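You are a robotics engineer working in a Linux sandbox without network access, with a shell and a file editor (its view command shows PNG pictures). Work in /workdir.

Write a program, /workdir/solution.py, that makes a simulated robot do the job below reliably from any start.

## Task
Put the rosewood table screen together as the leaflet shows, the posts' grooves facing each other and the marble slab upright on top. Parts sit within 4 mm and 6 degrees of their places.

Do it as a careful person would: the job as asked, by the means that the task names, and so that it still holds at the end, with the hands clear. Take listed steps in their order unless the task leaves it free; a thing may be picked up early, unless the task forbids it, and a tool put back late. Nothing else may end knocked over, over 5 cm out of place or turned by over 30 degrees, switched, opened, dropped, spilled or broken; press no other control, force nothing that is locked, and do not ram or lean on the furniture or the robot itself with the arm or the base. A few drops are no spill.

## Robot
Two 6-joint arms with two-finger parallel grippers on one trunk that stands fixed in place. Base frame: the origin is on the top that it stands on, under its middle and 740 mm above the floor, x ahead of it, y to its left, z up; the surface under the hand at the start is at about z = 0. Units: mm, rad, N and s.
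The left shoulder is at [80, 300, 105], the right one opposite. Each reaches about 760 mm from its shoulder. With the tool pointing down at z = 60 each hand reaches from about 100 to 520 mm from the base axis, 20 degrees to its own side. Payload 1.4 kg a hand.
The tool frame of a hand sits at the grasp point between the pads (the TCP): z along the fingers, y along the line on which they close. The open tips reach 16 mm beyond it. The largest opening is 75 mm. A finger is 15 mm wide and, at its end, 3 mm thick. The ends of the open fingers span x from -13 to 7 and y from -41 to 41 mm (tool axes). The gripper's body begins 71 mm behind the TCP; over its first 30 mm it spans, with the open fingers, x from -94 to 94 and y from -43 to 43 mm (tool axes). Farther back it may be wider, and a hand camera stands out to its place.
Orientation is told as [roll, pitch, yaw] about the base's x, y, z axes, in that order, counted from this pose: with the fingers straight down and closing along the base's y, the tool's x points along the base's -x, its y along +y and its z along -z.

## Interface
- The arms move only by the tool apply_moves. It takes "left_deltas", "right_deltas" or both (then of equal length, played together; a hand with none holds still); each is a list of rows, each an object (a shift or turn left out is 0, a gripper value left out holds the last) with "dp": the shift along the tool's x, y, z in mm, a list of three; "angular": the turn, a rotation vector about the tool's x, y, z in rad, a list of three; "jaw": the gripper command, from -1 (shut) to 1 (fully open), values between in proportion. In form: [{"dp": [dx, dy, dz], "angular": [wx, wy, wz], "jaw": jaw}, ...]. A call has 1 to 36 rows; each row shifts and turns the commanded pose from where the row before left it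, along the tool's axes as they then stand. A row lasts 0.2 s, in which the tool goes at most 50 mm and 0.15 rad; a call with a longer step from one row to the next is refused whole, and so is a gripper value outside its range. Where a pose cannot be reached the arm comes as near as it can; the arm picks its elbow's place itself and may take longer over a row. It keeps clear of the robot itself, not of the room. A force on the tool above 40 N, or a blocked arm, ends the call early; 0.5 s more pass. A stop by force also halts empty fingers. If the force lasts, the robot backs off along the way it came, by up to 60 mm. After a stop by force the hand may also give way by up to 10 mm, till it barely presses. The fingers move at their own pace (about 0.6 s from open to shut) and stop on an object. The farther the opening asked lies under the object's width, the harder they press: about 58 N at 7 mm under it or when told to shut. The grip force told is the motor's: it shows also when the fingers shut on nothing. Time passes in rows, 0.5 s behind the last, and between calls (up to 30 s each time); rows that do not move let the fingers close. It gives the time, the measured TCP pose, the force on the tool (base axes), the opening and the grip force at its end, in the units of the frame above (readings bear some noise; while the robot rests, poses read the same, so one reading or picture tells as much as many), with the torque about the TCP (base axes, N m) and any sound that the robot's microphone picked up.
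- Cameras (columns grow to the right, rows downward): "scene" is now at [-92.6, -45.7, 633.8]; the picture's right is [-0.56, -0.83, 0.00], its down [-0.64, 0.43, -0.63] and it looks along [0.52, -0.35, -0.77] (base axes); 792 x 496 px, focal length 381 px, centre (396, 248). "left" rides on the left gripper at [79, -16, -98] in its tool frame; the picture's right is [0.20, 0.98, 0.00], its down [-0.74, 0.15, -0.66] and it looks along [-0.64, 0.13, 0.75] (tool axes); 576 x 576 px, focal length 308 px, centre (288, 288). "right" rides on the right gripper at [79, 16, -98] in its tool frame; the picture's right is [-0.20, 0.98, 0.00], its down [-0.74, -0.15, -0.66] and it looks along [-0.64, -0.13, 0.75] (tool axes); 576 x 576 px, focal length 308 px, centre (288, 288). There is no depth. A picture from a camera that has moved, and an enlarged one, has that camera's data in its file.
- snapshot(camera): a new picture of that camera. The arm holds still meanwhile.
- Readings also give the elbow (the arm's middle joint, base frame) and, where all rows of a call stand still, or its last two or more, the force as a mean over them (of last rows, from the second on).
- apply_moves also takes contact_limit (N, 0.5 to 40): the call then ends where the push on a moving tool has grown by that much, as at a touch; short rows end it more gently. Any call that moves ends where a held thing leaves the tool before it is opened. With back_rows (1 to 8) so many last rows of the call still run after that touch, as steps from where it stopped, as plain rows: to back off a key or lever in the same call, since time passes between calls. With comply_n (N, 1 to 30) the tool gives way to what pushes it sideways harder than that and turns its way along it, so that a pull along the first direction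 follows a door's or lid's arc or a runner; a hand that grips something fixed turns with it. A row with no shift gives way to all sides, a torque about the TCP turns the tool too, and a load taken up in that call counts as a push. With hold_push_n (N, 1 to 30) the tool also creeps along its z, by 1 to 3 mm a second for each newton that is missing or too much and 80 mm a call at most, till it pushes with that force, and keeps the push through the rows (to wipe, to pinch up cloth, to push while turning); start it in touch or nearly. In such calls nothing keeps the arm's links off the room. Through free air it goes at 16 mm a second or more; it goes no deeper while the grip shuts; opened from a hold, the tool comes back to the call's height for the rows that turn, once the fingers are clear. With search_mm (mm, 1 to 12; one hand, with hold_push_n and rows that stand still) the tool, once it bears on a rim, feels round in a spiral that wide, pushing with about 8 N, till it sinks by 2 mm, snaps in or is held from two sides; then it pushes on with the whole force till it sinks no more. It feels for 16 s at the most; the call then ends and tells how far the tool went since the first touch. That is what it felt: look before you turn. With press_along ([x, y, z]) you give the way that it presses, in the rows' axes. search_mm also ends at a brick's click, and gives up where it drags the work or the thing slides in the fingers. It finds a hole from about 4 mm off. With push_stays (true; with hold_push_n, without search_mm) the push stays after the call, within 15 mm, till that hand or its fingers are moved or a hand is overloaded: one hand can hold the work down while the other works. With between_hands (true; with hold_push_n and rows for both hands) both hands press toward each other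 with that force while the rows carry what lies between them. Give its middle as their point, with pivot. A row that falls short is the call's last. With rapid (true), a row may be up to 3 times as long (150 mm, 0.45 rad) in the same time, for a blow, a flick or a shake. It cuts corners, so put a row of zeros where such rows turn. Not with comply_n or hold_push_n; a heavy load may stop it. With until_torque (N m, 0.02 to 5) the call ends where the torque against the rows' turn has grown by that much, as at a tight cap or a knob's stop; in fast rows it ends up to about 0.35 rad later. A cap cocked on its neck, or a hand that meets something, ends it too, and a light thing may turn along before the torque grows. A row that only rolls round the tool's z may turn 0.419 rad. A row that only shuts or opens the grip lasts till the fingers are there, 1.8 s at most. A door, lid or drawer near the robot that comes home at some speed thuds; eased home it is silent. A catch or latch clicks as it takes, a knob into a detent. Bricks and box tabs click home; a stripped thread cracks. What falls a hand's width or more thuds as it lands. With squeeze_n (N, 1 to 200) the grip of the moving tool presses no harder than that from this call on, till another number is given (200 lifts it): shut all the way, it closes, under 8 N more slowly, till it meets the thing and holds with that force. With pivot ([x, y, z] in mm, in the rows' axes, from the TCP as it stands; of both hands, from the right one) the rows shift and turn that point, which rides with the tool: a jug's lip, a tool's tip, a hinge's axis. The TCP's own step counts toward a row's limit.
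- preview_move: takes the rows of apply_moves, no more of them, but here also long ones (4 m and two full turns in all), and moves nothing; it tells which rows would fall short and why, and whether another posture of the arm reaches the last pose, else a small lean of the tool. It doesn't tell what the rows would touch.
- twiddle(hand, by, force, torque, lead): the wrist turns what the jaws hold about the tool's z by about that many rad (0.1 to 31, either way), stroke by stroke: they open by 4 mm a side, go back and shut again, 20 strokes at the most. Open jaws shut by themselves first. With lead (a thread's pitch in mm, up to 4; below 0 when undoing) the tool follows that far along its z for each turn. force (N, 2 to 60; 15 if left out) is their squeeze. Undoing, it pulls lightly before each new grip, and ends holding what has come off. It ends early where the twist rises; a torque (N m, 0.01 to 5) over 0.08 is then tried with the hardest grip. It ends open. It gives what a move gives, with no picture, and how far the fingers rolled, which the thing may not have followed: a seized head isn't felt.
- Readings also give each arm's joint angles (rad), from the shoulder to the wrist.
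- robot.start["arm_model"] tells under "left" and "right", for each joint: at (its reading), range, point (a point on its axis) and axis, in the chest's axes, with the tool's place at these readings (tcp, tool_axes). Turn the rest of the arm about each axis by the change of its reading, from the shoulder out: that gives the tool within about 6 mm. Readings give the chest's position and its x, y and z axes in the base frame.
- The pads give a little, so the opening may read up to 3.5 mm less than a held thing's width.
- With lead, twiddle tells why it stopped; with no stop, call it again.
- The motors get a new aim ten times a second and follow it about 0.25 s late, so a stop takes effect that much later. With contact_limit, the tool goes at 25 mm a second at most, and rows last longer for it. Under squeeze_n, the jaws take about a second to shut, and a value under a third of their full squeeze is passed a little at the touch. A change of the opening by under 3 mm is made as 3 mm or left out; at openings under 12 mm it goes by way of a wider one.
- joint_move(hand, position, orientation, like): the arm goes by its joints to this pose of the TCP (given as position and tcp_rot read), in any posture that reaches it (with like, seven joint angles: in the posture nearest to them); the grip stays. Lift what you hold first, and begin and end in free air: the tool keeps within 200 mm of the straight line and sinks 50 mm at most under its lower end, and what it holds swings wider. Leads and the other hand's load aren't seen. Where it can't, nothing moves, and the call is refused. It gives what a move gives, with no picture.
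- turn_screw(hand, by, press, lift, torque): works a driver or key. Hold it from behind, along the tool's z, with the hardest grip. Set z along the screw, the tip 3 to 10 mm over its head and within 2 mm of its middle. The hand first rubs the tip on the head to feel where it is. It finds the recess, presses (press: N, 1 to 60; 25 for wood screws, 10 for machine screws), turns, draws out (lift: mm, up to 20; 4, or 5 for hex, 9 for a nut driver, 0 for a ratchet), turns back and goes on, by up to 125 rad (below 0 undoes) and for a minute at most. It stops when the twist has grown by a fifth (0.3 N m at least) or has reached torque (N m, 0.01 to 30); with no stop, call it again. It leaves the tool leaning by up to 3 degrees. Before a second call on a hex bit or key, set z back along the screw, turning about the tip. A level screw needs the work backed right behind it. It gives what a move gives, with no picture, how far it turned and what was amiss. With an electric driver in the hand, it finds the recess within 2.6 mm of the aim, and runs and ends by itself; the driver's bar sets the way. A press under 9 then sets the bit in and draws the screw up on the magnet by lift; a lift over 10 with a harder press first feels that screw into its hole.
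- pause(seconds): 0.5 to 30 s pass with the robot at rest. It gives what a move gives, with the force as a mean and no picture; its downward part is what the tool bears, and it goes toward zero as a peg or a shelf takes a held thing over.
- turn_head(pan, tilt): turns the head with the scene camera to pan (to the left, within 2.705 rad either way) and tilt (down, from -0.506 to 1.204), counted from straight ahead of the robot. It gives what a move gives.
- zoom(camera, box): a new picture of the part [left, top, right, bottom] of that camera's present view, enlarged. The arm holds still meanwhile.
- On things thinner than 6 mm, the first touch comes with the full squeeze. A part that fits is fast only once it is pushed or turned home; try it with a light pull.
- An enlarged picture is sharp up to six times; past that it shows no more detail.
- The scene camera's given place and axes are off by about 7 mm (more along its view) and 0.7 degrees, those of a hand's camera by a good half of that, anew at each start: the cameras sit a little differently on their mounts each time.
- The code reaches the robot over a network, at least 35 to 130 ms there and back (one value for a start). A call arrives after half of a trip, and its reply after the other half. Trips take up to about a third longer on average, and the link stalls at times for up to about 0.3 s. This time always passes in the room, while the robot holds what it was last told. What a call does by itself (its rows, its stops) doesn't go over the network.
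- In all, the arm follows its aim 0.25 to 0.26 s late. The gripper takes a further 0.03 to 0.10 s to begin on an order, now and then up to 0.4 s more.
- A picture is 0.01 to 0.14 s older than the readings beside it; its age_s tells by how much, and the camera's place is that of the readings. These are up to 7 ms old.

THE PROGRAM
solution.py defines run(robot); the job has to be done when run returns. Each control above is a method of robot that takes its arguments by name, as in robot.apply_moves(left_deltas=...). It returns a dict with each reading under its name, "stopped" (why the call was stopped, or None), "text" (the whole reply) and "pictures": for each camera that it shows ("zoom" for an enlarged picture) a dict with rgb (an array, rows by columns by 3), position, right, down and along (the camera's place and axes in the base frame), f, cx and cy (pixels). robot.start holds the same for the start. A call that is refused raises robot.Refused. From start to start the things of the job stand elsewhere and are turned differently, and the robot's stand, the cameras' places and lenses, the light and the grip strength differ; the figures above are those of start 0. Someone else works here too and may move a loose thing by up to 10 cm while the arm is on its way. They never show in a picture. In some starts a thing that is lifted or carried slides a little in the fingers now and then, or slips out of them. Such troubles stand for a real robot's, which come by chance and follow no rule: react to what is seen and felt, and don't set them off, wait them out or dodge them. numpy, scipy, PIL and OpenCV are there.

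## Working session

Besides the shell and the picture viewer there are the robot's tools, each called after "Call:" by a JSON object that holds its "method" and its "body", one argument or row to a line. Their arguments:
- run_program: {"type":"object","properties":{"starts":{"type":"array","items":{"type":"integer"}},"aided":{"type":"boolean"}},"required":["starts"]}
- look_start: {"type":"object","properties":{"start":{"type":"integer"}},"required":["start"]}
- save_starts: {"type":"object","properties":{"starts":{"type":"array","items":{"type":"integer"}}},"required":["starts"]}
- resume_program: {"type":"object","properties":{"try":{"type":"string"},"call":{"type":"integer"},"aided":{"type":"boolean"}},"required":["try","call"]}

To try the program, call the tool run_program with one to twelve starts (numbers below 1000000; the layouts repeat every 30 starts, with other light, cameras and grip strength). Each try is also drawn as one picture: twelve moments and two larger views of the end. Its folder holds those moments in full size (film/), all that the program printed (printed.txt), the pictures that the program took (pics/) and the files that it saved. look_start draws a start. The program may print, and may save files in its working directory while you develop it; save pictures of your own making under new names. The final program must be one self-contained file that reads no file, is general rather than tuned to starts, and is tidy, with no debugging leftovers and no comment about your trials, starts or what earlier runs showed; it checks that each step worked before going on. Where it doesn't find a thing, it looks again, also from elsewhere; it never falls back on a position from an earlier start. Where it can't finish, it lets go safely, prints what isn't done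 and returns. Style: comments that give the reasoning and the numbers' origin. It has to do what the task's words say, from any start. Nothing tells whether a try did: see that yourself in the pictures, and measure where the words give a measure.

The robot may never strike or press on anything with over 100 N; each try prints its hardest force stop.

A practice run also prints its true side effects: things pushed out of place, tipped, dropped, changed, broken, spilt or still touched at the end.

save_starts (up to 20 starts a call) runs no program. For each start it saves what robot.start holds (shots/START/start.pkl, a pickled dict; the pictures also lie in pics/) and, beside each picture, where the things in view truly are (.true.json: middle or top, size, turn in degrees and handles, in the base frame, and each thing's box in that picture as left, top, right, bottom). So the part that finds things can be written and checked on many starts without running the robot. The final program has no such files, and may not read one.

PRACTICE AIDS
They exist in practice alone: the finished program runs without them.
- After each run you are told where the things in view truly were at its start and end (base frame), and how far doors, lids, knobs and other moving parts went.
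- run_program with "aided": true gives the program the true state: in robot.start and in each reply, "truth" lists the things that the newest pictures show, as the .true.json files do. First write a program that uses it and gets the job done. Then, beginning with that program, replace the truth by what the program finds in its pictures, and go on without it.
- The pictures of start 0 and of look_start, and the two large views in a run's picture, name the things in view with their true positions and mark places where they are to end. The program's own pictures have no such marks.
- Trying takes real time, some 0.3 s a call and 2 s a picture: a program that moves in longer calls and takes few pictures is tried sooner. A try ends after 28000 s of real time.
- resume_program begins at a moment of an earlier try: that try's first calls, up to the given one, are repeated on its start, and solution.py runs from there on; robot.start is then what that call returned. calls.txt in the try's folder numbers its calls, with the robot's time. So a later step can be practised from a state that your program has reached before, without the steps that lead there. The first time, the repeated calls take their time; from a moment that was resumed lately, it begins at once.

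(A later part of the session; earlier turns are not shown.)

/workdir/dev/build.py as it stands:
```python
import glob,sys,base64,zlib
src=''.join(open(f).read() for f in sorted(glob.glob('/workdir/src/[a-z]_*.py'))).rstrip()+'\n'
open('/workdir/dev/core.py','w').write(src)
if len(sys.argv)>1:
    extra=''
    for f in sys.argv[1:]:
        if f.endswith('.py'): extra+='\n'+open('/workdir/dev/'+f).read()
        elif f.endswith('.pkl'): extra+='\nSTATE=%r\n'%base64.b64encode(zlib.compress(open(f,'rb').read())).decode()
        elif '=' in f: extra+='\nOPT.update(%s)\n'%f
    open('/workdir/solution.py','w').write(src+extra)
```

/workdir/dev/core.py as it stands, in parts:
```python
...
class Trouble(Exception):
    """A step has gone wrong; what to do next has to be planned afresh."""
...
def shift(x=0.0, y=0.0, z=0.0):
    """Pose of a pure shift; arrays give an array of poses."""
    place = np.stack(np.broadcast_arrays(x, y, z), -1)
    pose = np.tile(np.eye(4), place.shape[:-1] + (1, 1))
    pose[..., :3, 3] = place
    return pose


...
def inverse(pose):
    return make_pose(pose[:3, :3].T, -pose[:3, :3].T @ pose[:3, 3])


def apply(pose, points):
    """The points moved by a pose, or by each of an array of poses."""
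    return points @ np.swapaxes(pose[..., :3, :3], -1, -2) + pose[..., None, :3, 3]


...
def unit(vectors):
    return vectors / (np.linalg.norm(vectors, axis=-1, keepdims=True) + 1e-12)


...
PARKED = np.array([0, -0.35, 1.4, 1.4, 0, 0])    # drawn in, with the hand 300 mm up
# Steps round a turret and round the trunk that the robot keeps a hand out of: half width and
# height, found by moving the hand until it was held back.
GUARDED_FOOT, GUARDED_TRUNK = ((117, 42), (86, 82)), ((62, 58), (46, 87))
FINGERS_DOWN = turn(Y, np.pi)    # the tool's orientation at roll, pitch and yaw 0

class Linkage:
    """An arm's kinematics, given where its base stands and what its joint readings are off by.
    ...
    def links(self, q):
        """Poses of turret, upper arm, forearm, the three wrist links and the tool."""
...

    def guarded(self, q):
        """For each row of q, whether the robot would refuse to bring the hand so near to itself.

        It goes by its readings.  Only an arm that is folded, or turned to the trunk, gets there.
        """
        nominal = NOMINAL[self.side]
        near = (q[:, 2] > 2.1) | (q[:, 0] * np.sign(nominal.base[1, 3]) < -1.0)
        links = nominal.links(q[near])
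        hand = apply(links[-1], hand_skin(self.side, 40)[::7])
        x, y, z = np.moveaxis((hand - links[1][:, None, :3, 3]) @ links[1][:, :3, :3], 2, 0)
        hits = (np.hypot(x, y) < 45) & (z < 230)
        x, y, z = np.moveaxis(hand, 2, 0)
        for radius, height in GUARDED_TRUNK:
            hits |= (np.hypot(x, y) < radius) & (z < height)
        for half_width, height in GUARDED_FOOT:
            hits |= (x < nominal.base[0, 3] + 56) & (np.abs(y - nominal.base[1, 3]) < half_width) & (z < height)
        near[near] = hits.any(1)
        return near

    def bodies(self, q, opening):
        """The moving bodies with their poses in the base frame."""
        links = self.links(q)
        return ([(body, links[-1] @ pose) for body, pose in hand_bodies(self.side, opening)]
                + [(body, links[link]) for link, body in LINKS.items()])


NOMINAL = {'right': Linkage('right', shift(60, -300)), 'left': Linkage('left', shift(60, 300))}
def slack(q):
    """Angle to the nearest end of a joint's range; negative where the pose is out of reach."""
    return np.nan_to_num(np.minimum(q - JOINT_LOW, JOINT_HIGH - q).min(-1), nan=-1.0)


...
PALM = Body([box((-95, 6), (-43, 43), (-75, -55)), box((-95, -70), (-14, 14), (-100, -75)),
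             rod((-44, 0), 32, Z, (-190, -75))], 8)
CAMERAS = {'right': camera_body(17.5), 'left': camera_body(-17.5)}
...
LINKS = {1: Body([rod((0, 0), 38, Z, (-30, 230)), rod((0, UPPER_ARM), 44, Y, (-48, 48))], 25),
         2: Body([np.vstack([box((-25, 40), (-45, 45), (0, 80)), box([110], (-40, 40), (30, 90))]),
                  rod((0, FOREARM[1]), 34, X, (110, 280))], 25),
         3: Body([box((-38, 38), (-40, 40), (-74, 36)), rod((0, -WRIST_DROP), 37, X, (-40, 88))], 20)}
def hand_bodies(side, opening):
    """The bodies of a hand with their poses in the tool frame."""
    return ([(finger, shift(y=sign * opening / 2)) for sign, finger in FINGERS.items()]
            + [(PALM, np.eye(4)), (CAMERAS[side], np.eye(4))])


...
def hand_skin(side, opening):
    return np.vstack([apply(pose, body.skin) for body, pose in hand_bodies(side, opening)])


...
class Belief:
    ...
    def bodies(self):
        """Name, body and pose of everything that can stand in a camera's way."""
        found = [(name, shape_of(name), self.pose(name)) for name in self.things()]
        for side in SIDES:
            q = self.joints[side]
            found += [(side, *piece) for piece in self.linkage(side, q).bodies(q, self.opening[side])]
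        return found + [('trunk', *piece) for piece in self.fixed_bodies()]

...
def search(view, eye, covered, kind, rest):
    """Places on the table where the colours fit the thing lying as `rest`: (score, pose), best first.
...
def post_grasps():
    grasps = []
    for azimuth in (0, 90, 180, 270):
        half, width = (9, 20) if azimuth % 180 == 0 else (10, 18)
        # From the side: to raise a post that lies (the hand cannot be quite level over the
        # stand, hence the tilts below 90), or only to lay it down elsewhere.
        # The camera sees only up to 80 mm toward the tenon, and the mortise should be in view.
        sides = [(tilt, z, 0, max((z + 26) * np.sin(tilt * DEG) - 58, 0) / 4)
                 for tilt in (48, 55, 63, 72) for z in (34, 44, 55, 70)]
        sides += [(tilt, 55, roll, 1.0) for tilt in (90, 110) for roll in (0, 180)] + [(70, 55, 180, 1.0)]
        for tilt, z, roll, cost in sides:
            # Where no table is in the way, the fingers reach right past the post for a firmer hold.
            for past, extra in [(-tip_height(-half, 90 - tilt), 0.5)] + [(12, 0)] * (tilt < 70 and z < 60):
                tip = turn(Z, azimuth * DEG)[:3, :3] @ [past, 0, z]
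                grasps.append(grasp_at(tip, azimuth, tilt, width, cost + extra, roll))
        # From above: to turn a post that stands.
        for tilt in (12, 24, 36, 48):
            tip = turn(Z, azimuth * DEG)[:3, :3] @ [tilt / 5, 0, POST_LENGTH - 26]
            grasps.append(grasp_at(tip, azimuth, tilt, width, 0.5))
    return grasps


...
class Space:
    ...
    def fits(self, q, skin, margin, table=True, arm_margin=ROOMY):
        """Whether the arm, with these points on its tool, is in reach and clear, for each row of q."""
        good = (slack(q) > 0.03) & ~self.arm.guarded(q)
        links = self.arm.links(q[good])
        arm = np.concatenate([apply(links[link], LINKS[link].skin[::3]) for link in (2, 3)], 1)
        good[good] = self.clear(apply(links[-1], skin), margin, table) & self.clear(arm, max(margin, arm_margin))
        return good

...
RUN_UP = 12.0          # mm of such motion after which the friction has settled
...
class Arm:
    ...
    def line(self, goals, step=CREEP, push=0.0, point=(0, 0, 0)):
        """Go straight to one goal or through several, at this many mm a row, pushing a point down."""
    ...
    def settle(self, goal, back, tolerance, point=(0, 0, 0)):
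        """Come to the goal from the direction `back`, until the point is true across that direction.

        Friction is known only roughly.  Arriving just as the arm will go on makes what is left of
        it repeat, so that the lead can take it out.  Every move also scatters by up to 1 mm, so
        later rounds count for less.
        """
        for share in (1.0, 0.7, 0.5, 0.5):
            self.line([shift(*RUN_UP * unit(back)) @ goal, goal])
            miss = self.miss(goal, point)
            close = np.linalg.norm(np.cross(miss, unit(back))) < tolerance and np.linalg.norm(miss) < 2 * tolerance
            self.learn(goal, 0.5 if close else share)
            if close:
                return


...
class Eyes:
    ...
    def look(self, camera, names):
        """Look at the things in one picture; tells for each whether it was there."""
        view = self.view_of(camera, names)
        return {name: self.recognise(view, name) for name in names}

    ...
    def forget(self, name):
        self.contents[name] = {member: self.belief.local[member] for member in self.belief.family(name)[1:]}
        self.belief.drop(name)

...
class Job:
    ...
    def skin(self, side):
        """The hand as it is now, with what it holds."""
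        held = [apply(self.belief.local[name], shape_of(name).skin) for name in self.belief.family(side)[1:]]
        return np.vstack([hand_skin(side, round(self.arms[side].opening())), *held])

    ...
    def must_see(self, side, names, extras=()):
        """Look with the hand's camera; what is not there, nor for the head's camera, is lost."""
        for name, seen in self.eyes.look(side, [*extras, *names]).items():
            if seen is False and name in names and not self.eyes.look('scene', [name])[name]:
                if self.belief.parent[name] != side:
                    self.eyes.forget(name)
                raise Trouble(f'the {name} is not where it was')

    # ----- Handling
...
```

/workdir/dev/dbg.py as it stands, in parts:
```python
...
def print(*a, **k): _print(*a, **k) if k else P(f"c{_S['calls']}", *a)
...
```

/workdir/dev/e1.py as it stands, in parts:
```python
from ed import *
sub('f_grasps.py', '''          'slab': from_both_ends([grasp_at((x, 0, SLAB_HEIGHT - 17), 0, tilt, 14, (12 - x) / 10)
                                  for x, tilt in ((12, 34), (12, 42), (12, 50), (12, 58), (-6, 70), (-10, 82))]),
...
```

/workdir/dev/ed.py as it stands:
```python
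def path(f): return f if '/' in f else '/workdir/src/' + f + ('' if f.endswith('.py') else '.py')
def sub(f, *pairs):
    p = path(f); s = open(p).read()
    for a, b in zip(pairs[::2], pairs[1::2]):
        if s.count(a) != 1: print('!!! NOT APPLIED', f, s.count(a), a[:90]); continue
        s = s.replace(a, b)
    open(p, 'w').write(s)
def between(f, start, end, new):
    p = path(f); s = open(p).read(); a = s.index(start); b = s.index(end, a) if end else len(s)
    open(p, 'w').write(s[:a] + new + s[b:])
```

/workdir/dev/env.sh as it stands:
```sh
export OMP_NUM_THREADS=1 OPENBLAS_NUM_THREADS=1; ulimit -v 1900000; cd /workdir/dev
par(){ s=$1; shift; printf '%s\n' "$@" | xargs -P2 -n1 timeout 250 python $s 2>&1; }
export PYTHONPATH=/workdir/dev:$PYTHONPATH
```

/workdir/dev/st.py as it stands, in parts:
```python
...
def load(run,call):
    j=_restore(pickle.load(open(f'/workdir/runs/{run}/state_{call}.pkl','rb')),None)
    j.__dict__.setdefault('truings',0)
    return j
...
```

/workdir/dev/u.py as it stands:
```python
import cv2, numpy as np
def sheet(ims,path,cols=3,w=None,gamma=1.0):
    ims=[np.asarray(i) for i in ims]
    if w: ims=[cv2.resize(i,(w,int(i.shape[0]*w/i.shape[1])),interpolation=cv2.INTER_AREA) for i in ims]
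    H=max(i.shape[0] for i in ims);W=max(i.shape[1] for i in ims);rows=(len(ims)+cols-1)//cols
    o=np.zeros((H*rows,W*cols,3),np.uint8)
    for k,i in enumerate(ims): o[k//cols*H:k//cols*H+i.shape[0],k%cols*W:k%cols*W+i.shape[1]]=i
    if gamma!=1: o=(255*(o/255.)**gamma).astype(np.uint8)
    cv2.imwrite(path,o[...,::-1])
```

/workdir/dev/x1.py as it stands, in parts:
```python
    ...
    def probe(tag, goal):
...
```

```bash
cd /workdir/dev; . ./env.sh; cat > gd.py <<'E'
from core import *
import pickle,re,glob
np.set_printoptions(precision=0,suppress=True,linewidth=200)
def data(files):
    out=[]
    for f in files:
        for side,k,qs,t in pickle.load(open(f,'rb')):
            m=re.search(r"fall short: row (\d+).*?\(row \d+: ([^;]*);",t)
            if t.startswith('refused'): continue
            if not m: out.append((side,k,qs,None,None)); continue
            n=int(m.group(1))-6   # index into qs of the first blocked pose
            out.append((side,k,qs,n,m.group(2)))
    return out
if __name__=='__main__':
    D=data(glob.glob('../runs/030_start87/probe.pkl'))
    import collections; print(collections.Counter((k,why, n is not None and n>0) for s,k,q,n,why in D))
    G=Linkage.guarded
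    fp=sum(G(NOMINAL[s],q[:n if n is not None else 99]).any() for s,k,q,n,why in D if n is None or n>0); print('false alarms',fp, 'misses', sum(not G(NOMINAL[s],q[n:n+1])[0] for s,k,q,n,why in D if n and n>0 and 'body' in why))
    rows=[]
    for s,k,q,n,why in D:
        if n and n>0 and 'body' in why and k==1:
            N=NOMINAL[s]; lk=N.links(q[n]); 
            cam=apply(lk[-1],np.array([[85,17.5 if s=='right' else -17.5,-105.]]))[0]
            tip=lk[-1][:3,3]; b=N.base[:3,3]
            rows.append((np.hypot(*(cam-b)[:2]),cam-b,apply(inverse(lk[1]),cam[None])[0],tip-b,np.degrees(q[n][:3])))
    for r in sorted(rows,key=lambda r:r[1][2])[::2]: print(round(r[0]),*r[1:])
E
python gd.py
```

```text
Counter({(1, "the arm would meet the robot's body", True): 136, (0, "the arm would meet the robot's body", True): 131, (0, None, False): 55, (0, "the arm would meet the robot's body", False): 50, (1, None, False): 36, (0, 'the arm would meet the other arm', False): 17, (1, "the arm would meet the robot's body", False): 15})
false alarms 123 misses 137
121 [-27. 118.  35.] [ 90.  51. -69.] [102.  75.  26.] [ 78.   1. 142.]
102 [61. 81. 39.] [ 57. -54. -74.] [163. 171.  34.] [ 86.  -7. 157.]
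101 [ 54. -85.  43.] [ 10. -56. -89.] [  82. -208.   95.] [-24. -40. 167.]
57 [ 49. -30.  47.] [  4. -45. -59.] [166. -99.  40.] [ 21. -10. 159.]
59 [ 56. -18.  48.] [ 10.  32. -63.] [192. -20.  36.] [-51. -19. 157.]
61 [ 57. -21.  50.] [-31.  58. -45.] [ 145. -125.   44.] [-92. -33. 168.]
123 [ 14. 123.  51.] [105. -41. -33.] [103. 225.  40.] [103.  12. 138.]
61 [ 48. -38.  55.] [ 15. -42. -53.] [ 130. -146.   69.] [  5. -11. 155.]
120 [ -21. -118.   66.] [ 61. -77. -54.] [ -16. -251.   36.] [-60. -13. 158.]
66 [ 48. -45.  73.] [ 25. -32. -42.] [130.  54.  31.] [-14. -19. 148.]
64 [ 35. -54.  75.] [ 18.  53. -28.] [-84. -10.  26.] [-113.    4.  147.]
69 [ 54. -43.  76.] [  8. -58. -33.] [ 172. -111.   76.] [ 19. -18. 159.]
75 [ 30. -68.  80.] [ 16. -56. -34.] [ 119. -155.   25.] [-17. -24. 157.]
66 [-22. -63.  83.] [ 31. -41. -24.] [ -99. -172.   58.] [-71.  -4. 149.]
75 [66. 36. 86.] [ 31.  42. -34.] [179. 101.  45.] [ -6. -22. 152.]
71 [-55. -45.  87.] [ 32. -46. -22.] [ 65. -91.  42.] [-100.   -7.  143.]
72 [ 25. -68.  89.] [ 42. -39. -12.] [117.  16.  32.] [-37.   5. 141.]
78 [48. 61. 90.] [-11.  76. -10.] [179. 100.  99.] [-25. -40. 170.]
81 [ 80. -11.  93.] [ 43. -47. -20.] [ 58. 110.  35.] [ 28.  -9. 142.]
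81 [ -6. -80.  95.] [ 14. -72. -15.] [  44. -187.   26.] [-32. -17. 159.]
79 [67. 43. 99.] [ 50. -11. -31.] [ 29. 174.  91.] [ 41. -26. 141.]
72 [ 56.  44. 103.] [30. 51. -2.] [148. 144. 103.] [ -7.   0. 146.]
77 [ 59. -50. 106.] [-4. 75.  2.] [  92. -163.   39.] [-118.  -10.  165.]
79 [ 78.  11. 107.] [ 44.  19. -35.] [204.  60.  91.] [ -6. -41. 147.]
76 [ 69.  32. 112.] [56.  8.  0.] [158. -63.  73.] [ 18.  -7. 136.]
80 [ 58. -55. 114.] [ 49. -38.  15.] [  98. -175.   64.] [-15.   7. 140.]
76 [ 29. -71. 117.] [ 54. -23.   1.] [  61. -163.   22.] [-50. -11. 141.]
76 [ 75. -11. 118.] [55. -4. 16.] [136.  97.  60.] [ -5.   4. 134.]
272 [-113. -248.  123.] [ 202. -138.   73.] [-121. -130.   56.] [-84.  15. 137.]
75 [ 71. -24. 128.] [ 52. -20.  23.] [ 130. -104.   35.] [ -4.  -0. 138.]
73 [ 47. -56. 128.] [48. 34. 15.] [ -64. -120.   83.] [-77. -10. 135.]
68 [ 60.  32. 128.] [34. 49. 11.] [172. 108. 136.] [-18. -24. 145.]
76 [  3. -76. 130.] [59. 18. -5.] [ 114. -151.  156.] [-101.  -29.  136.]
139 [   3. -139.  132.] [ 78. -96.  33.] [ 61. -44.  53.] [-45.   4. 134.]
99 [-13. -98. 139.] [ 38. -83.  29.] [ 53. -26.  44.] [-41.  -9. 142.]
65 [ 45. -46. 141.] [ 38. -48.  19.] [148. -24.  55.] [  2. -31. 143.]
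96 [-37. -89. 141.] [ 53. -57.  43.] [ 73. -63.  64.] [-76.   7. 133.]
90 [-36.  82. 142.] [53. 49. 41.] [37. 93. 28.] [ 80.   4. 135.]
71 [ 58. -42. 147.] [57. 14. 32.] [187. -17. 112.] [-48. -11. 133.]
68 [ 17. -66. 149.] [ 57. -11.  30.] [  61. -144.   46.] [-66. -15. 136.]
150 [-148.   27.  149.] [ 85. 113.  31.] [-91.  74.  34.] [121.  -9. 139.]
79 [ 74.  27. 151.] [31. 56. 49.] [ 34. -53.  48.] [-26.   6. 138.]
60 [ 17.  57. 152.] [59. 10. 16.] [ -2. 187. 115.] [ 64. -35. 137.]
86 [ 76.  40. 154.] [ 58. -40.  47.] [ 69. 102.  33.] [ 55.  -2. 133.]
64 [-15.  62. 157.] [30. 59. 42.] [ 27. 169.  84.] [ 37. -30. 146.]
64 [ 30.  57. 158.] [45. 34. 44.] [ 41. 189. 127.] [ 30. -13. 136.]
62 [ 58. -21. 162.] [ 56. -16.  40.] [151. -18.  62.] [ -5. -19. 134.]
72 [ 30.  66. 167.] [ 49. -17.  63.] [113.  98.  64.] [ 79.   1. 133.]
127 [  -1. -127.  168.] [ 73. -91.  57.] [  54. -101.   46.] [-45.  -5. 134.]
185 [157.  98. 169.] [  99. -126.   87.] [90. 41. 64.] [ 75.  12. 136.]
76 [ 57.  51. 170.] [ 46. -20.  70.] [162.  34.  85.] [ 57.   7. 132.]
207 [206.  11. 171.] [128. 135.  82.] [156.  53.  52.] [-38.   7. 146.]
45 [ 44.  10. 173.] [34. 41. 59.] [179.  18. 193.] [-54. -32. 135.]
85 [ 76. -38. 180.] [47.  3. 87.] [ 55. -82.  52.] [-29.  13. 131.]
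50 [-37. -33. 181.] [ 18. -49.  78.] [ -52. -167.  199.] [-40. -32. 141.]
123 [ -12. -123.  185.] [ 68. -67.  93.] [ -34. -148.   53.] [-62.  10. 133.]
78 [ 70.  35. 188.] [43. 71. 73.] [112. -10.  67.] [-38. -22. 139.]
207 [ 36. 203. 190.] [127. 123. 111.] [-14. 182.  65.] [ 44.  11. 140.]
65 [ 18.  63. 190.] [ 49. -16.  82.] [  4. 103.  61.] [ 89.  -4. 131.]
119 [103.  60. 193.] [ 63. -92.  82.] [107.  81.  58.] [ 81.  -5. 139.]
116 [ 80. -84. 196.] [ 58. -46. 112.] [  59. -108.   64.] [-23.  16. 129.]
129 [124. -34. 199.] [  57. -103.   94.] [125. -72.  69.] [ 38.  -0. 151.]
138 [ 99.  96. 204.] [ 48.  63. 135.] [ 31. 140.  94.] [ 17.  26. 139.]
200 [  58. -191.  211.] [ 142. -120.  102.] [  -9. -195.   92.] [-36.  -2. 150.]
205 [199.  50. 216.] [147. 129. 102.] [142. 103. 104.] [-25.  -4. 147.]
99 [ 71.  70. 217.] [ 45. -77. 111.] [145.  97. 106.] [ 95.  -1. 148.]
168 [ 79. 148. 226.] [103. -95. 134.] [ 80. 155.  90.] [ 97.   7. 123.]
141 [117.  78. 232.] [ 85. 112. 115.] [113. 109. 100.] [-19.  -9. 147.]
```

```bash
cd /workdir/dev; . ./env.sh; cat > gfit.py <<'E'
from gd import *
import sys
D=data(glob.glob('../runs/03[08]_start*/probe.pkl'))
S=[]
for s,k,q,n,why in D:
    if n is not None and ('body' not in why or n<=0): continue
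    if n is None: S.append((s,k,q[-1],0))
    else: S+= [(s,k,q[n],1),(s,k,q[n-1],0)]
def pts(s,q):
    N=NOMINAL[s]; lk=N.links(q); h=np.vstack([apply(lk[-1],hand_skin(s,75)[::5]),apply(lk[3],LINKS[3].skin[::3])])
    return h,h-N.base[:3,3],apply(inverse(lk[0]),h),apply(inverse(lk[1]),h)
def cyl(r,z,R,lo,hi): return np.maximum(r-R,np.maximum(lo-z,z-hi))
for K in (1,0):
    SS=[x for x in S if x[1]==K]; Y_=np.array([x[3] for x in SS]); A=[np.array(a,np.float32) for a in zip(*[pts(x[0],x[2]) for x in SS])]
    h,b,t,u=A
    if K==1:
        rb=np.hypot(b[...,0],b[...,1]); ru=np.hypot(u[...,0],u[...,1]); rs=np.hypot(u[...,0],u[...,2])
        def parts(p): return np.array([np.maximum(np.maximum(b[...,0]-p[0],np.abs(b[...,1])-p[1]),b[...,2]-p[2]).min(1), cyl(rb,b[...,2],p[3],-99,p[4]).min(1),
            cyl(rs,u[...,1],p[5],-p[6],p[6]).min(1), cyl(ru,u[...,2],p[7],0,230).min(1)])
        p=np.array([46,106,30,42,100,45,50,38.])
    else:
        r0=np.hypot(h[...,0],h[...,1])
        def parts(p): return np.array([cyl(r0,h[...,2],p[0],-99,p[1]).min(1),cyl(r0,h[...,2],p[2],-99,p[3]).min(1),cyl(np.hypot(h[...,0]-p[5],h[...,1]),h[...,2],p[4],-99,999).min(1)])
        p=np.array([55,52,38,81,25,0.])
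    def loss(p): d=parts(p).min(0); return np.log1p(np.log1p(np.exp(np.clip(np.where(Y_,d,-d)/1.5,-30,30)))).sum()
    rnd=np.random.default_rng(0); best=loss(p)
    for it in range(1500):
        c=p+rnd.normal(size=len(p))*(rnd.random(len(p))<0.3)*rnd.choice([1,4,12]); l=loss(c)
        if l<best: p,best=c,l
    P_=parts(p); d=P_.min(0); print(K,p.round(),len(SS),'blocked d pct',np.percentile(d[Y_==1],[5,25,50,75,90,95,100]),'free',np.percentile(d[Y_==0],[0,5,10,25,50]),np.bincount(P_.argmin(0)[Y_==1]))
E
time python gfit.py
```

```text
1 [ 40. 100.  61.  45.  75.  42.  38.  38.] 308 blocked d pct [ -9.  -4.  -1.   2.   8.  12. 108.] free [-75.  -6.  -4.  -1.   3.] [47  6 61 22]
0 [ 51.  45.  31. 100.   9. -15.] 317 blocked d pct [-8. -3. -0.  4.  9. 14. 79.] free [-8. -6. -5. -0.  3.] [19 46 66]
real	0m7.419s
user	0m7.341s
sys	0m0.076s
```

```bash
cd /workdir/dev; . ./env.sh; cat > gfit.py <<'E'
from gd import *
import sys
D=data(glob.glob('../runs/03[08]_start*/probe.pkl'))
S=[]
for s,k,q,n,why in D:
    if n is not None and ('body' not in why or n<=0): continue
    if n is None: S.append((s,k,q[-1],0))
    else: S+= [(s,k,q[n],1),(s,k,q[n-1],0)]
def groups(s):
    B=hand_bodies(s,75); cy=17.5 if s=='right' else -17.5
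    return [np.vstack([apply(p,b.skin[::6]) for b,p in B[:2]]), PALM.skin[PALM.skin[:,2]>-80][::4], PALM.skin[PALM.skin[:,2]<=-80][::5], CAMERAS[s].skin[CAMERAS[s].skin[:,0]<68][::2], CAMERAS[s].skin[CAMERAS[s].skin[:,0]>=68][::2]]
GI=np.concatenate([np.full(len(g),i) for i,g in enumerate(groups('right')+[LINKS[3].skin[::3]])])
def pts(s,q):
    N=NOMINAL[s]; lk=N.links(q); h=np.vstack([apply(lk[-1],np.vstack(groups('right'))*[1,1 if s=='right' else -1,1]),apply(lk[3],LINKS[3].skin[::3])])
    return h,h-N.base[:3,3],apply(inverse(lk[0]),h),apply(inverse(lk[1]),h)
def cyl(r,z,R,lo,hi):
    a,b=r-R,np.maximum(lo-z,z-hi); return np.minimum(np.maximum(a,b),0)+np.hypot(np.maximum(a,0),np.maximum(b,0))
Y_=np.array([x[3] for x in S]); h,b,t,u=[np.array(a,np.float32) for a in zip(*[pts(x[0],x[2]) for x in S])]
rb=np.hypot(b[...,0],b[...,1]); ru=np.hypot(u[...,0],u[...,1]); rs=np.hypot(u[...,0],u[...,2]); r0=np.hypot(h[...,0],h[...,1])
K=np.array([x[1] for x in S])==1
def parts(p):
    g=p[14:][GI]; o=np.full((7,len(S)),99.)
    o[:4,K]=[(x-g).min(1) for x in (np.maximum(np.maximum(b[K,:,0]-p[0],np.abs(b[K,:,1])-p[1]),b[K,:,2]-p[2]), cyl(rb[K],b[K,:,2],p[3],-99,p[4]), cyl(rs[K],u[K,:,1],p[5],-p[6],p[6]), cyl(ru[K],u[K,:,2],p[7],0,230))]
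    o[4:,~K]=[(x-g).min(1) for x in (cyl(r0[~K],h[~K,:,2],p[8],-99,p[9]),cyl(r0[~K],h[~K,:,2],p[10],-99,p[11]),np.hypot(h[~K,:,0]-p[13],h[~K,:,1])-p[12])]
    return o
p=np.array([40,100,40,42,75,42,38,38.,51,45,31,90,12,-15,0,0,0,0,0,0])
def loss(p): d=parts(p).min(0); return np.log1p(np.log1p(np.exp(np.clip(np.where(Y_,d,-d)/1.5,-30,30)))).sum()
rnd=np.random.default_rng(int(sys.argv[1])); best=loss(p)
for it in range(7000):
    c=p+rnd.normal(size=len(p))*(rnd.random(len(p))<0.15)*rnd.choice([1,4,12]); c[-2]=0; l=loss(c)
    if l<best: p,best=c,l
P_=parts(p); d=P_.min(0); print(round(best),p.round())
for k in (K,~K): print('blocked d pct',np.percentile(d[k&(Y_==1)],[5,25,50,75,90,95,100]),'free',np.percentile(d[k&(Y_==0)],[0,5,10,25,50]),np.bincount(P_.argmin(0)[k&(Y_==1)]))
E
python gfit.py 0 > /tmp/o1 & python gfit.py 1; wait; cat /tmp/o1
```

```text
334 [ 40. 100.  55.  45.  63.  40.  36.  37.  51.  51.  28. 112.  13. -27.   0.   9. -18.  17.   0.  -6.]
blocked d pct [-9. -4. -1.  3.  6.  8. 99.] free [-70.  -7.  -4.  -1.   3.] [43  2 68 22  1]
blocked d pct [-12.  -5.  -1.   3.  10.  17.  79.] free [-19.  -9.  -6.  -0.   4.] [ 0  0  0  0 22 53 56]
332 [ 40. 100.  55.  62.  30.  40.  36.  37.  52.  51.  29. 110.  14. -25.  -1.  11. -11.  16.   0.  -6.]
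blocked d pct [-8. -4. -1.  2.  7.  8. 99.] free [-68.  -6.  -4.  -1.   3.] [41  5 66 23  1]
blocked d pct [-12.  -5.  -1.   3.   9.  17.  79.] free [-20. -10.  -6.  -0.   4.] [ 0  0  0  0 22 50 59]
```

```bash
cd /workdir/dev; . ./env.sh; python - <<'E'
from ed import *
between('c_body', "    def guarded(self, q):", "    def bodies(self, q, opening):", '''    def guarded(self, q, margin):
        """For each row of q, whether the hand comes within the margin of where the robot holds it back.

        The robot keeps it off its own body, going by the readings.  The sizes are fitted to some
        300 poses at which preview_move begins to refuse, and are good to about 5 mm.
        """
        nominal = NOMINAL[self.side]
        near = (q[:, 2] > 2.1) | (q[:, 0] * np.sign(nominal.base[1, 3]) < -1.0)    # folded, or turned inward
        links = nominal.links(q[near])
        hand = apply(links[-1], hand_skin(self.side, 40)[::7])
        x, y, z = np.moveaxis((hand - links[1][:, None, :3, 3]) @ links[1][:, :3, :3], 2, 0)
        gaps = [(np.hypot(x, z) - 42, np.abs(y) - 38), (np.hypot(x, y) - 38, np.abs(z - 115) - 115)]    # upper arm
        x, y, z = np.moveaxis(hand - nominal.base[:3, 3], 2, 0)
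        gaps += [(np.maximum(x - 40, np.abs(y) - 100), z - 57), (np.hypot(x, y) - 45, z - 75)]    # turret
        x, y, z = np.moveaxis(hand, 2, 0)
        gaps += [(np.hypot(x, y) - 54, z - 52), (np.hypot(x, y) - 36, z - 100)]    # trunk
        near[near] = np.any([(np.maximum(*pair) < margin).any(1) for pair in gaps], 0)
        return near

''')
between('c_body', "# Steps round a turret and", "FINGERS_DOWN =", "")
sub('g_plan', "        good = (slack(q) > 0.03) & ~self.arm.guarded(q)\n", "        # To be held back does no harm, so for a pick in a tight spot it may be risked.\n        good = (slack(q) > 0.03) & ~self.arm.guarded(q, min(2 * margin - 7, 10))\n")
sub('f_grasps', "        sides += [(tilt, 55, roll, 1.0) for tilt in (90, 110) for roll in (0, 180)] + [(70, 55, 180, 1.0)]\n",
"""        sides += [(tilt, z, roll, 1.0 + abs(z - 55) / 25) for tilt in (70, 90, 110) for z in (15, 55, 100)
                  for roll in (0, 180) if (tilt, z, roll) != (70, 55, 0)]
""")
E
python build.py > /dev/null; (for s in 10 24 26 28 9 15 18 27; do echo $s; done | xargs -P2 -n1 timeout 280 python t5.py) | cut -c1-330
```

```text
24 36s 493MB 14 S:r>(280,-160,180)t0 p2:rt63 p2:rt48 p1:r>(151,-376,-137)t18 p1:rt63 p1:rt48 b1:rt55 b2:rt55 b3:lt55 b4:r>(190,20,150)t24 b4:rt0 panel:rt22d8 rail:rt30 slab:rt58
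10 49s 475MB 18 S:r>(240,-40,-90)t20 p2:rt63 p2:rt48 p1:r>(183,-227,97)t20 p1:rt55 p1:rt48 b1:l>(340,-10,15)t24 b1:rt55 b2:l>(340,-10,15)t24 b2:lt55 b3:l>(130,50,-60)t18 b3:rt0 b4:l>(400,200,-90)t18 b4:lt0 panel:lt22d4 rail:rt30 S:l>(240,-40,-105)t44 slab:rt50
26 41s 456MB 14 S:r>(240,-80,-105)t0 p2:rt55 p1:r>(183,-257,97)t20 p1:rt55 p1:rt48 b1:lt55 b2:lt48 b3:l>(130,50,-30)t24 b3:rt0 b4:l>(130,50,-30)t24 b4:rt0 panel:rt22d8 rail:rt30 slab:rt58
28 38s 510MB 14 S:r>(280,-160,0)t0 p2:rt63 p2:rt48 p1:r>(181,-287,100)t18 p1:rt63 p1:rt48 b1:rt55 b2:rt48 b4:rt10 b3:r>(130,-40,150)t24 b3:rt0 panel:rt22d8 rail:rt30 slab:rt58
9 35s 476MB 13 S:r>(320,-140,0)t0 p2:rt63 p2:rt48 p1:r>(196,-317,84)t18 p1:rt63 p1:rt48 b1:rt30 b2:rt30 b3:lt55 b4:lt48 panel:rt22d8 rail:rt30 slab:rt58
15 55s 485MB 17 rail:r>(310,-190,0)t0 S:r>(240,-100,15)t0 p1:rt63 p1:rt48 p2:rt70 p2:rt48 b1:l>(400,50,-15)t24 b1:rt55 b2:l>(280,110,135)t0 b2:rt55 b3:l>(280,80,-120)t0 b3:lt48 b4:r>(100,-100,-105)t0 b4:rt0 panel:rt22d8 rail:rt22 slab:rt58
18 33s 505MB 15 p2:rt63 rail:r>(220,-520,30)t0 S:r>(300,-360,15)t20 p1:r>(344,-509,50)t0 p1:rt63 p1:rt48 b4:rt10 b1:rt10 b2:l>(310,-40,-90)t24 b2:rt0 b3:r>(280,-160,105)t5 b3:rt0 panel:rt22d8 rail:rt30 slab:rt58
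27 71s 506MB 15 S:l>(260,140,-60)t0 p1:l>(86,140,146)t20 p1:rt55 p2:r>(238,-4,-27)t0 p2:rt63 p2:rt48 b3:lt40 b4:lt30 b1:l>(250,290,-75)t34 b1:lt0 b2:l>(220,410,105)t24 b2:lt0 panel:lt30d16 rail:lt30 slab:lt58
```

```bash
cd /workdir/dev; . ./env.sh; python - <<'E'
import re,glob,numpy as np
np.set_printoptions(precision=1,suppress=True,linewidth=200)
R={}
for f in sorted(glob.glob('../runs/02[568]_start*/log.txt')):
    seq=[]
    for l in open(f):
        m=re.search(r'learn miss \[([^\]]*)\]',l)
        if m: seq.append(np.linalg.norm(np.array(m.group(1).split(),float)))
        elif 'settled' in l:
            for i,x in enumerate(seq): R.setdefault(i,[]).append(x)
            if max(seq)>4.5: print(f.split('/')[2],l.split()[0],np.array(seq))
            seq=[]
        elif 'jaw' in l or 'swing' in l: seq=[]
for i in R: print(i,len(R[i]),np.percentile(R[i],[50,90,99,100]))
E
```

```text
026_start41 [508] [6.1 2.8 3.5 2.6]
026_start45 [127] [130.8 130.8 140.6 144.3]
026_start47 [487] [ 4.7  6.6  6.4 10.3]
028_start63 [488] [6.9 1.6]
028_start66 [557] [2.2 5.1 2.3 1.8]
028_start70 [474] [8.4 8.4 8.5 7.9]
028_start70 [480] [12.9 12.8 12.8 12.7]
028_start87 [113] [18.5 18.5 19.6 20.5]
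028_start87 [139] [17.  17.  19.3 18.9]
028_start87 [165] [18.9 18.9 20.3 20.8]
0 561 [  1.1   2.1   7.5 130.8]
1 214 [  1.3   2.8  18.3 130.8]
2 116 [  1.3   2.9  20.2 140.6]
3 65 [  1.4   6.2  65.3 144.3]
```

```bash
cd /workdir/dev; . ./env.sh; python - <<'E'
from ed import *
sub('h_arm', """        for share in (1.0, 0.7, 0.5, 0.5):
            self.line([shift(*RUN_UP * unit(back)) @ goal, goal])
            miss = self.miss(goal, point)
            close = np.linalg.norm(np.cross(miss, unit(back))) < tolerance and np.linalg.norm(miss) < 2 * tolerance
""", """        far = np.inf
        for share in (1.0, 0.7, 0.5, 0.5):
            self.line([shift(*RUN_UP * unit(back)) @ goal, goal])
            miss = self.miss(goal, point)
            before, far = far, np.linalg.norm(miss)
            if far > max(6.0, 0.7 * before):
                self.lead = np.zeros(6)
                raise Trouble(f'the {self.side} arm is held back')
            close = np.linalg.norm(np.cross(miss, unit(back))) < tolerance and far < 2 * tolerance
""")
sub('j_job', """        for name, seen in self.eyes.look(side, [*extras, *names]).items():
            if seen is False and name in names and not self.eyes.look('scene', [name])[name]:
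                if self.belief.parent[name] != side:
                    self.eyes.forget(name)
                raise Trouble(f'the {name} is not where it was')
""", """        seen = self.eyes.look(side, [*extras, *names])
        for name in names:
            if seen[name] is False or seen[name] is None and self.belief.parent[name] is None:
                if not self.eyes.look('scene', [name])[name] and seen[name] is False:
                    if self.belief.parent[name] != side:
                        self.eyes.forget(name)
                    raise Trouble(f'the {name} is not where it was')
""")
E
cat x2.py; ls ../runs/027_start{3,12,20} | grep -v -E "state|truth" | tr '\n' ' '; ls ../runs/027_start{3,12,20}/truth* | tr '\n' ' '; cat off.py | head -30; cat st.py
```

```text
def _work(s):
    rnd = np.random.default_rng(int(s.robot.start['right_position'][0] * 100))
    s.withdraw(); s.take_stock(); shots = []
    for name in ['post1', 'rail', 'bracket1', 'bracket4', 'bracket2', 'post2', 'bracket3', 'panel', 'slab']:
      try:
        for _ in range(2):
            pl = Planner(s.room, s.belief.scene(), {}, set(), [])
            opts = cheapest((c + 6 * (k[0] not in s.practised), k) for k, (c, _) in pl.picks(name).items())
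            key = next(iter(pl.takeable(name, opts, 1)), [0, None])[1]
            if key is None: break
            s.use(key[0])
            if key[0] in s.practised: break
            s.practise(key[0])
        if key is None: P('no pick', name); continue
        side, grasp = key[0], GRASPS[kind_of(name)][key[1]]; b = s.belief; arm = s.arms[side]
        move = Move(name, side, grasp, pl.picks(name)[key][1], None, None, 0, pl.ways_out(name, key))
        origin = b.parent[name]
        src = Spot(origin, inverse(b.pose(origin)) @ move.hand @ inverse(grasp.pose), 0, *move.ways[1::-1])
        s.grip(move, src)
        b.load[side] = WEIGHTS[kind_of(name)], b.local[name][:3] @ [*shape_of(name).centre, 1]
        start = arm.pose(); lifted = shift(z=26) @ start; arm.line([start, lifted]); far = rnd.random() < 0.45 and name != 'slab'
        if far: arm.line(along(src.laden_way, lifted), 8.0); arm.line(shift(*rnd.uniform(-20, 20, 2), 20) @ arm.pose(), 10)
        at = b.pose(name); arm.set_opening(grasp.width + 5); b.load[side] = NO_LOAD
        s.robot.pause(seconds=1.0)
        b.drop(name); arm.line(shift(z=60) @ arm.pose(), 8); s.go(side, s.room.parked[side]); s.working = None
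        v = s.eyes.close_up('scene', at[None, :3, 3] * [1, 1, 0] + [0, 0, 20], 130)
        im = cv2.resize((255 * (v.rgb / 255) ** 0.7).astype(np.uint8), (396, 248), interpolation=cv2.INTER_AREA)
        cv2.putText(im, f'{name} far{int(far)} h{at[2, 3]:.0f}', (3, 14), 0, 0.5, (255, 255, 0), 1); shots.append(im)
        P(name, 'far', far, 'at', at[:3, 3], [(t.get('name'), t) for t in _S['truth'] or [] if 0][:1])
        _pk.dump(_S['truth'], open(f'truth_{name}.pkl', 'wb')); _save(s, f"state_{_S['calls']}.pkl")
      except Trouble as e:
        P('T', name, e); s.withdraw()
    shots += [0 * shots[0]] * (9 - len(shots))
    cv2.imwrite('drops.png', np.vstack([np.hstack(shots[k:k + 3]) for k in (0, 3, 6)])[..., ::-1])
Job.work = _work
../runs/027_start12: calls.txt drops.png film film.png log.txt obs.pkl ov.pkl pics printed.txt solution.py  ../runs/027_start20: calls.txt drops.png film film.png log.txt obs.pkl ov.pkl pics printed.txt solution.py  ../runs/027_start3: calls.txt film film.png log.txt obs.pkl ov.pkl pics printed.txt solution.py ../runs/027_start12/truth_bracket1.pkl ../runs/027_start12/truth_bracket3.pkl ../runs/027_start12/truth_post1.pkl ../runs/027_start12/truth_post2.pkl ../runs/027_start12/truth_rail.pkl ../runs/027_start12/truth_slab.pkl ../runs/027_start20/truth_bracket1.pkl ../runs/027_start20/truth_bracket2.pkl ../runs/027_start20/truth_bracket3.pkl ../runs/027_start20/truth_bracket4.pkl ../runs/027_start20/truth_panel.pkl ../runs/027_start20/truth_post1.pkl ../runs/027_start20/truth_rail.pkl ../runs/027_start20/truth_slab.pkl ../runs/027_start3/truth_bracket1.pkl ../runs/027_start3/truth_bracket2.pkl ../runs/027_start3/truth_bracket4.pkl ../runs/027_start3/truth_post1.pkl ../runs/027_start3/truth_rail.pkl import os,pickle,glob,json,sys
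os.chdir('/tmp')
exec(open('/workdir/dev/core.py').read()+open('/workdir/dev/dbg.py').read())
os.chdir('/workdir/dev')
from rp import pic
pr=_print; overlay=_overlay
from u import sheet
def state(run,c):
    d=glob.glob(f'/workdir/runs/0*{run}')[0]
    return d,_restore(pickle.load(open(f'{d}/state_{c}.pkl','rb')),None)
def show(idx=None,cols=4): sheet([cv2.imdecode(o,1)[...,::-1] for o in (_OV if idx is None else [_OV[i] for i in idx])],'/tmp/a.png',cols=cols)
def picture(d,call):
    calls=[int(l.split()[0]) for l in open(d+'/calls.txt') if l.split()[0].isdigit() and l.split()[-1] in ('zoom','snapshot')]
    files=[f for f in sorted(glob.glob(d+'/pics/*.png'),key=lambda f:int(os.path.basename(f).split('_')[0])) if not os.path.basename(f).startswith('000')]
    assert len(calls)==len(files),(len(calls),len(files))
    return pic(files[calls.index(call)])
"""load a saved state offline: from st import *; job=load('026_start45',377)"""
import sys,pickle,io,contextlib,os,time
_cwd=os.getcwd(); os.makedirs('/tmp/stw',exist_ok=True); os.chdir('/tmp/stw')
exec(open('/workdir/dev/core.py').read()+open('/workdir/dev/dbg.py').read())
os.chdir(_cwd)
print=_print
def load(run,call):
    j=_restore(pickle.load(open(f'/workdir/runs/{run}/state_{call}.pkl','rb')),None)
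    j.__dict__.setdefault('truings',0)
    return j
def planner(j):
    standing,filled=j.progress()
    return Planner(j.room,j.belief.scene(),standing,filled,j.failed)
```

```bash
cd /workdir/dev; . ./env.sh; python - <<'E'
from PIL import Image
ims=[Image.open(f'/workdir/runs/027_start{s}/drops.png') for s in (3,12,20)]
print([i.size for i in ims])
w=max(i.width for i in ims); o=Image.new('RGB',(w,sum(i.height for i in ims))); y=0
for i in ims: o.paste(i,(0,y)); y+=i.height
s=min(1,1500/o.width); o=o.resize((int(o.width*s),int(o.height*s))); print(o.size); o.save('/tmp/a.png')
E
```

```text
Traceback (most recent call last):
  File "<stdin>", line 2, in <module>
FileNotFoundError: [Errno 2] No such file or directory: '/workdir/runs/027_start3/drops.png'
```

```bash
cd /workdir/dev; . ./env.sh; for f in ../runs/0{19,2[0-8]}_start*/log.txt; do grep -E "STOP|SOUND" $f | grep -v "force" | sed "s|^|$(echo $f | cut -d/ -f3) |" | cut -c1-170; done | head -30;  python - <<'E'
from PIL import Image
ims=[Image.open(f'/workdir/runs/027_start{s}/drops.png') for s in (12,20)]
w=max(i.width for i in ims); o=Image.new('RGB',(w,sum(i.height for i in ims))); y=0
for i in ims: o.paste(i,(0,y)); y+=i.height
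print(o.size); o.save('/tmp/a.png')
E
```

```text
019_start1 [408] ## STOP apply_moves stopped in row 4 (right hand): the held thing left the tool; the commanded pose is now the measured one
022_start15 [83] ## STOP apply_moves stopped in row 1 (right hand): the held thing left the tool; the commanded pose is now the measured one
023_start7 [84] ## STOP apply_moves stopped in row 9 (right hand): the held thing left the tool; the commanded pose is now the measured one
023_start7 [390] ## STOP apply_moves stopped in row 7 (right hand): the held thing left the tool; the commanded pose is now the measured one
025_start35 [418] ## STOP apply_moves stopped in row 2 (right hand): the held thing left the tool; the commanded pose is now the measured one
025_start35 [444] ## STOP apply_moves stopped in row 9 (right hand): the held thing left the tool; the commanded pose is now the measured one
026_start47 [58] ## STOP apply_moves stopped in row 10 (right hand): the held thing left the tool; the commanded pose is now the measured one
026_start47 [209] ## STOP apply_moves stopped in row 6 (right hand): the held thing left the tool; the commanded pose is now the measured one
(1188, 1488)
```

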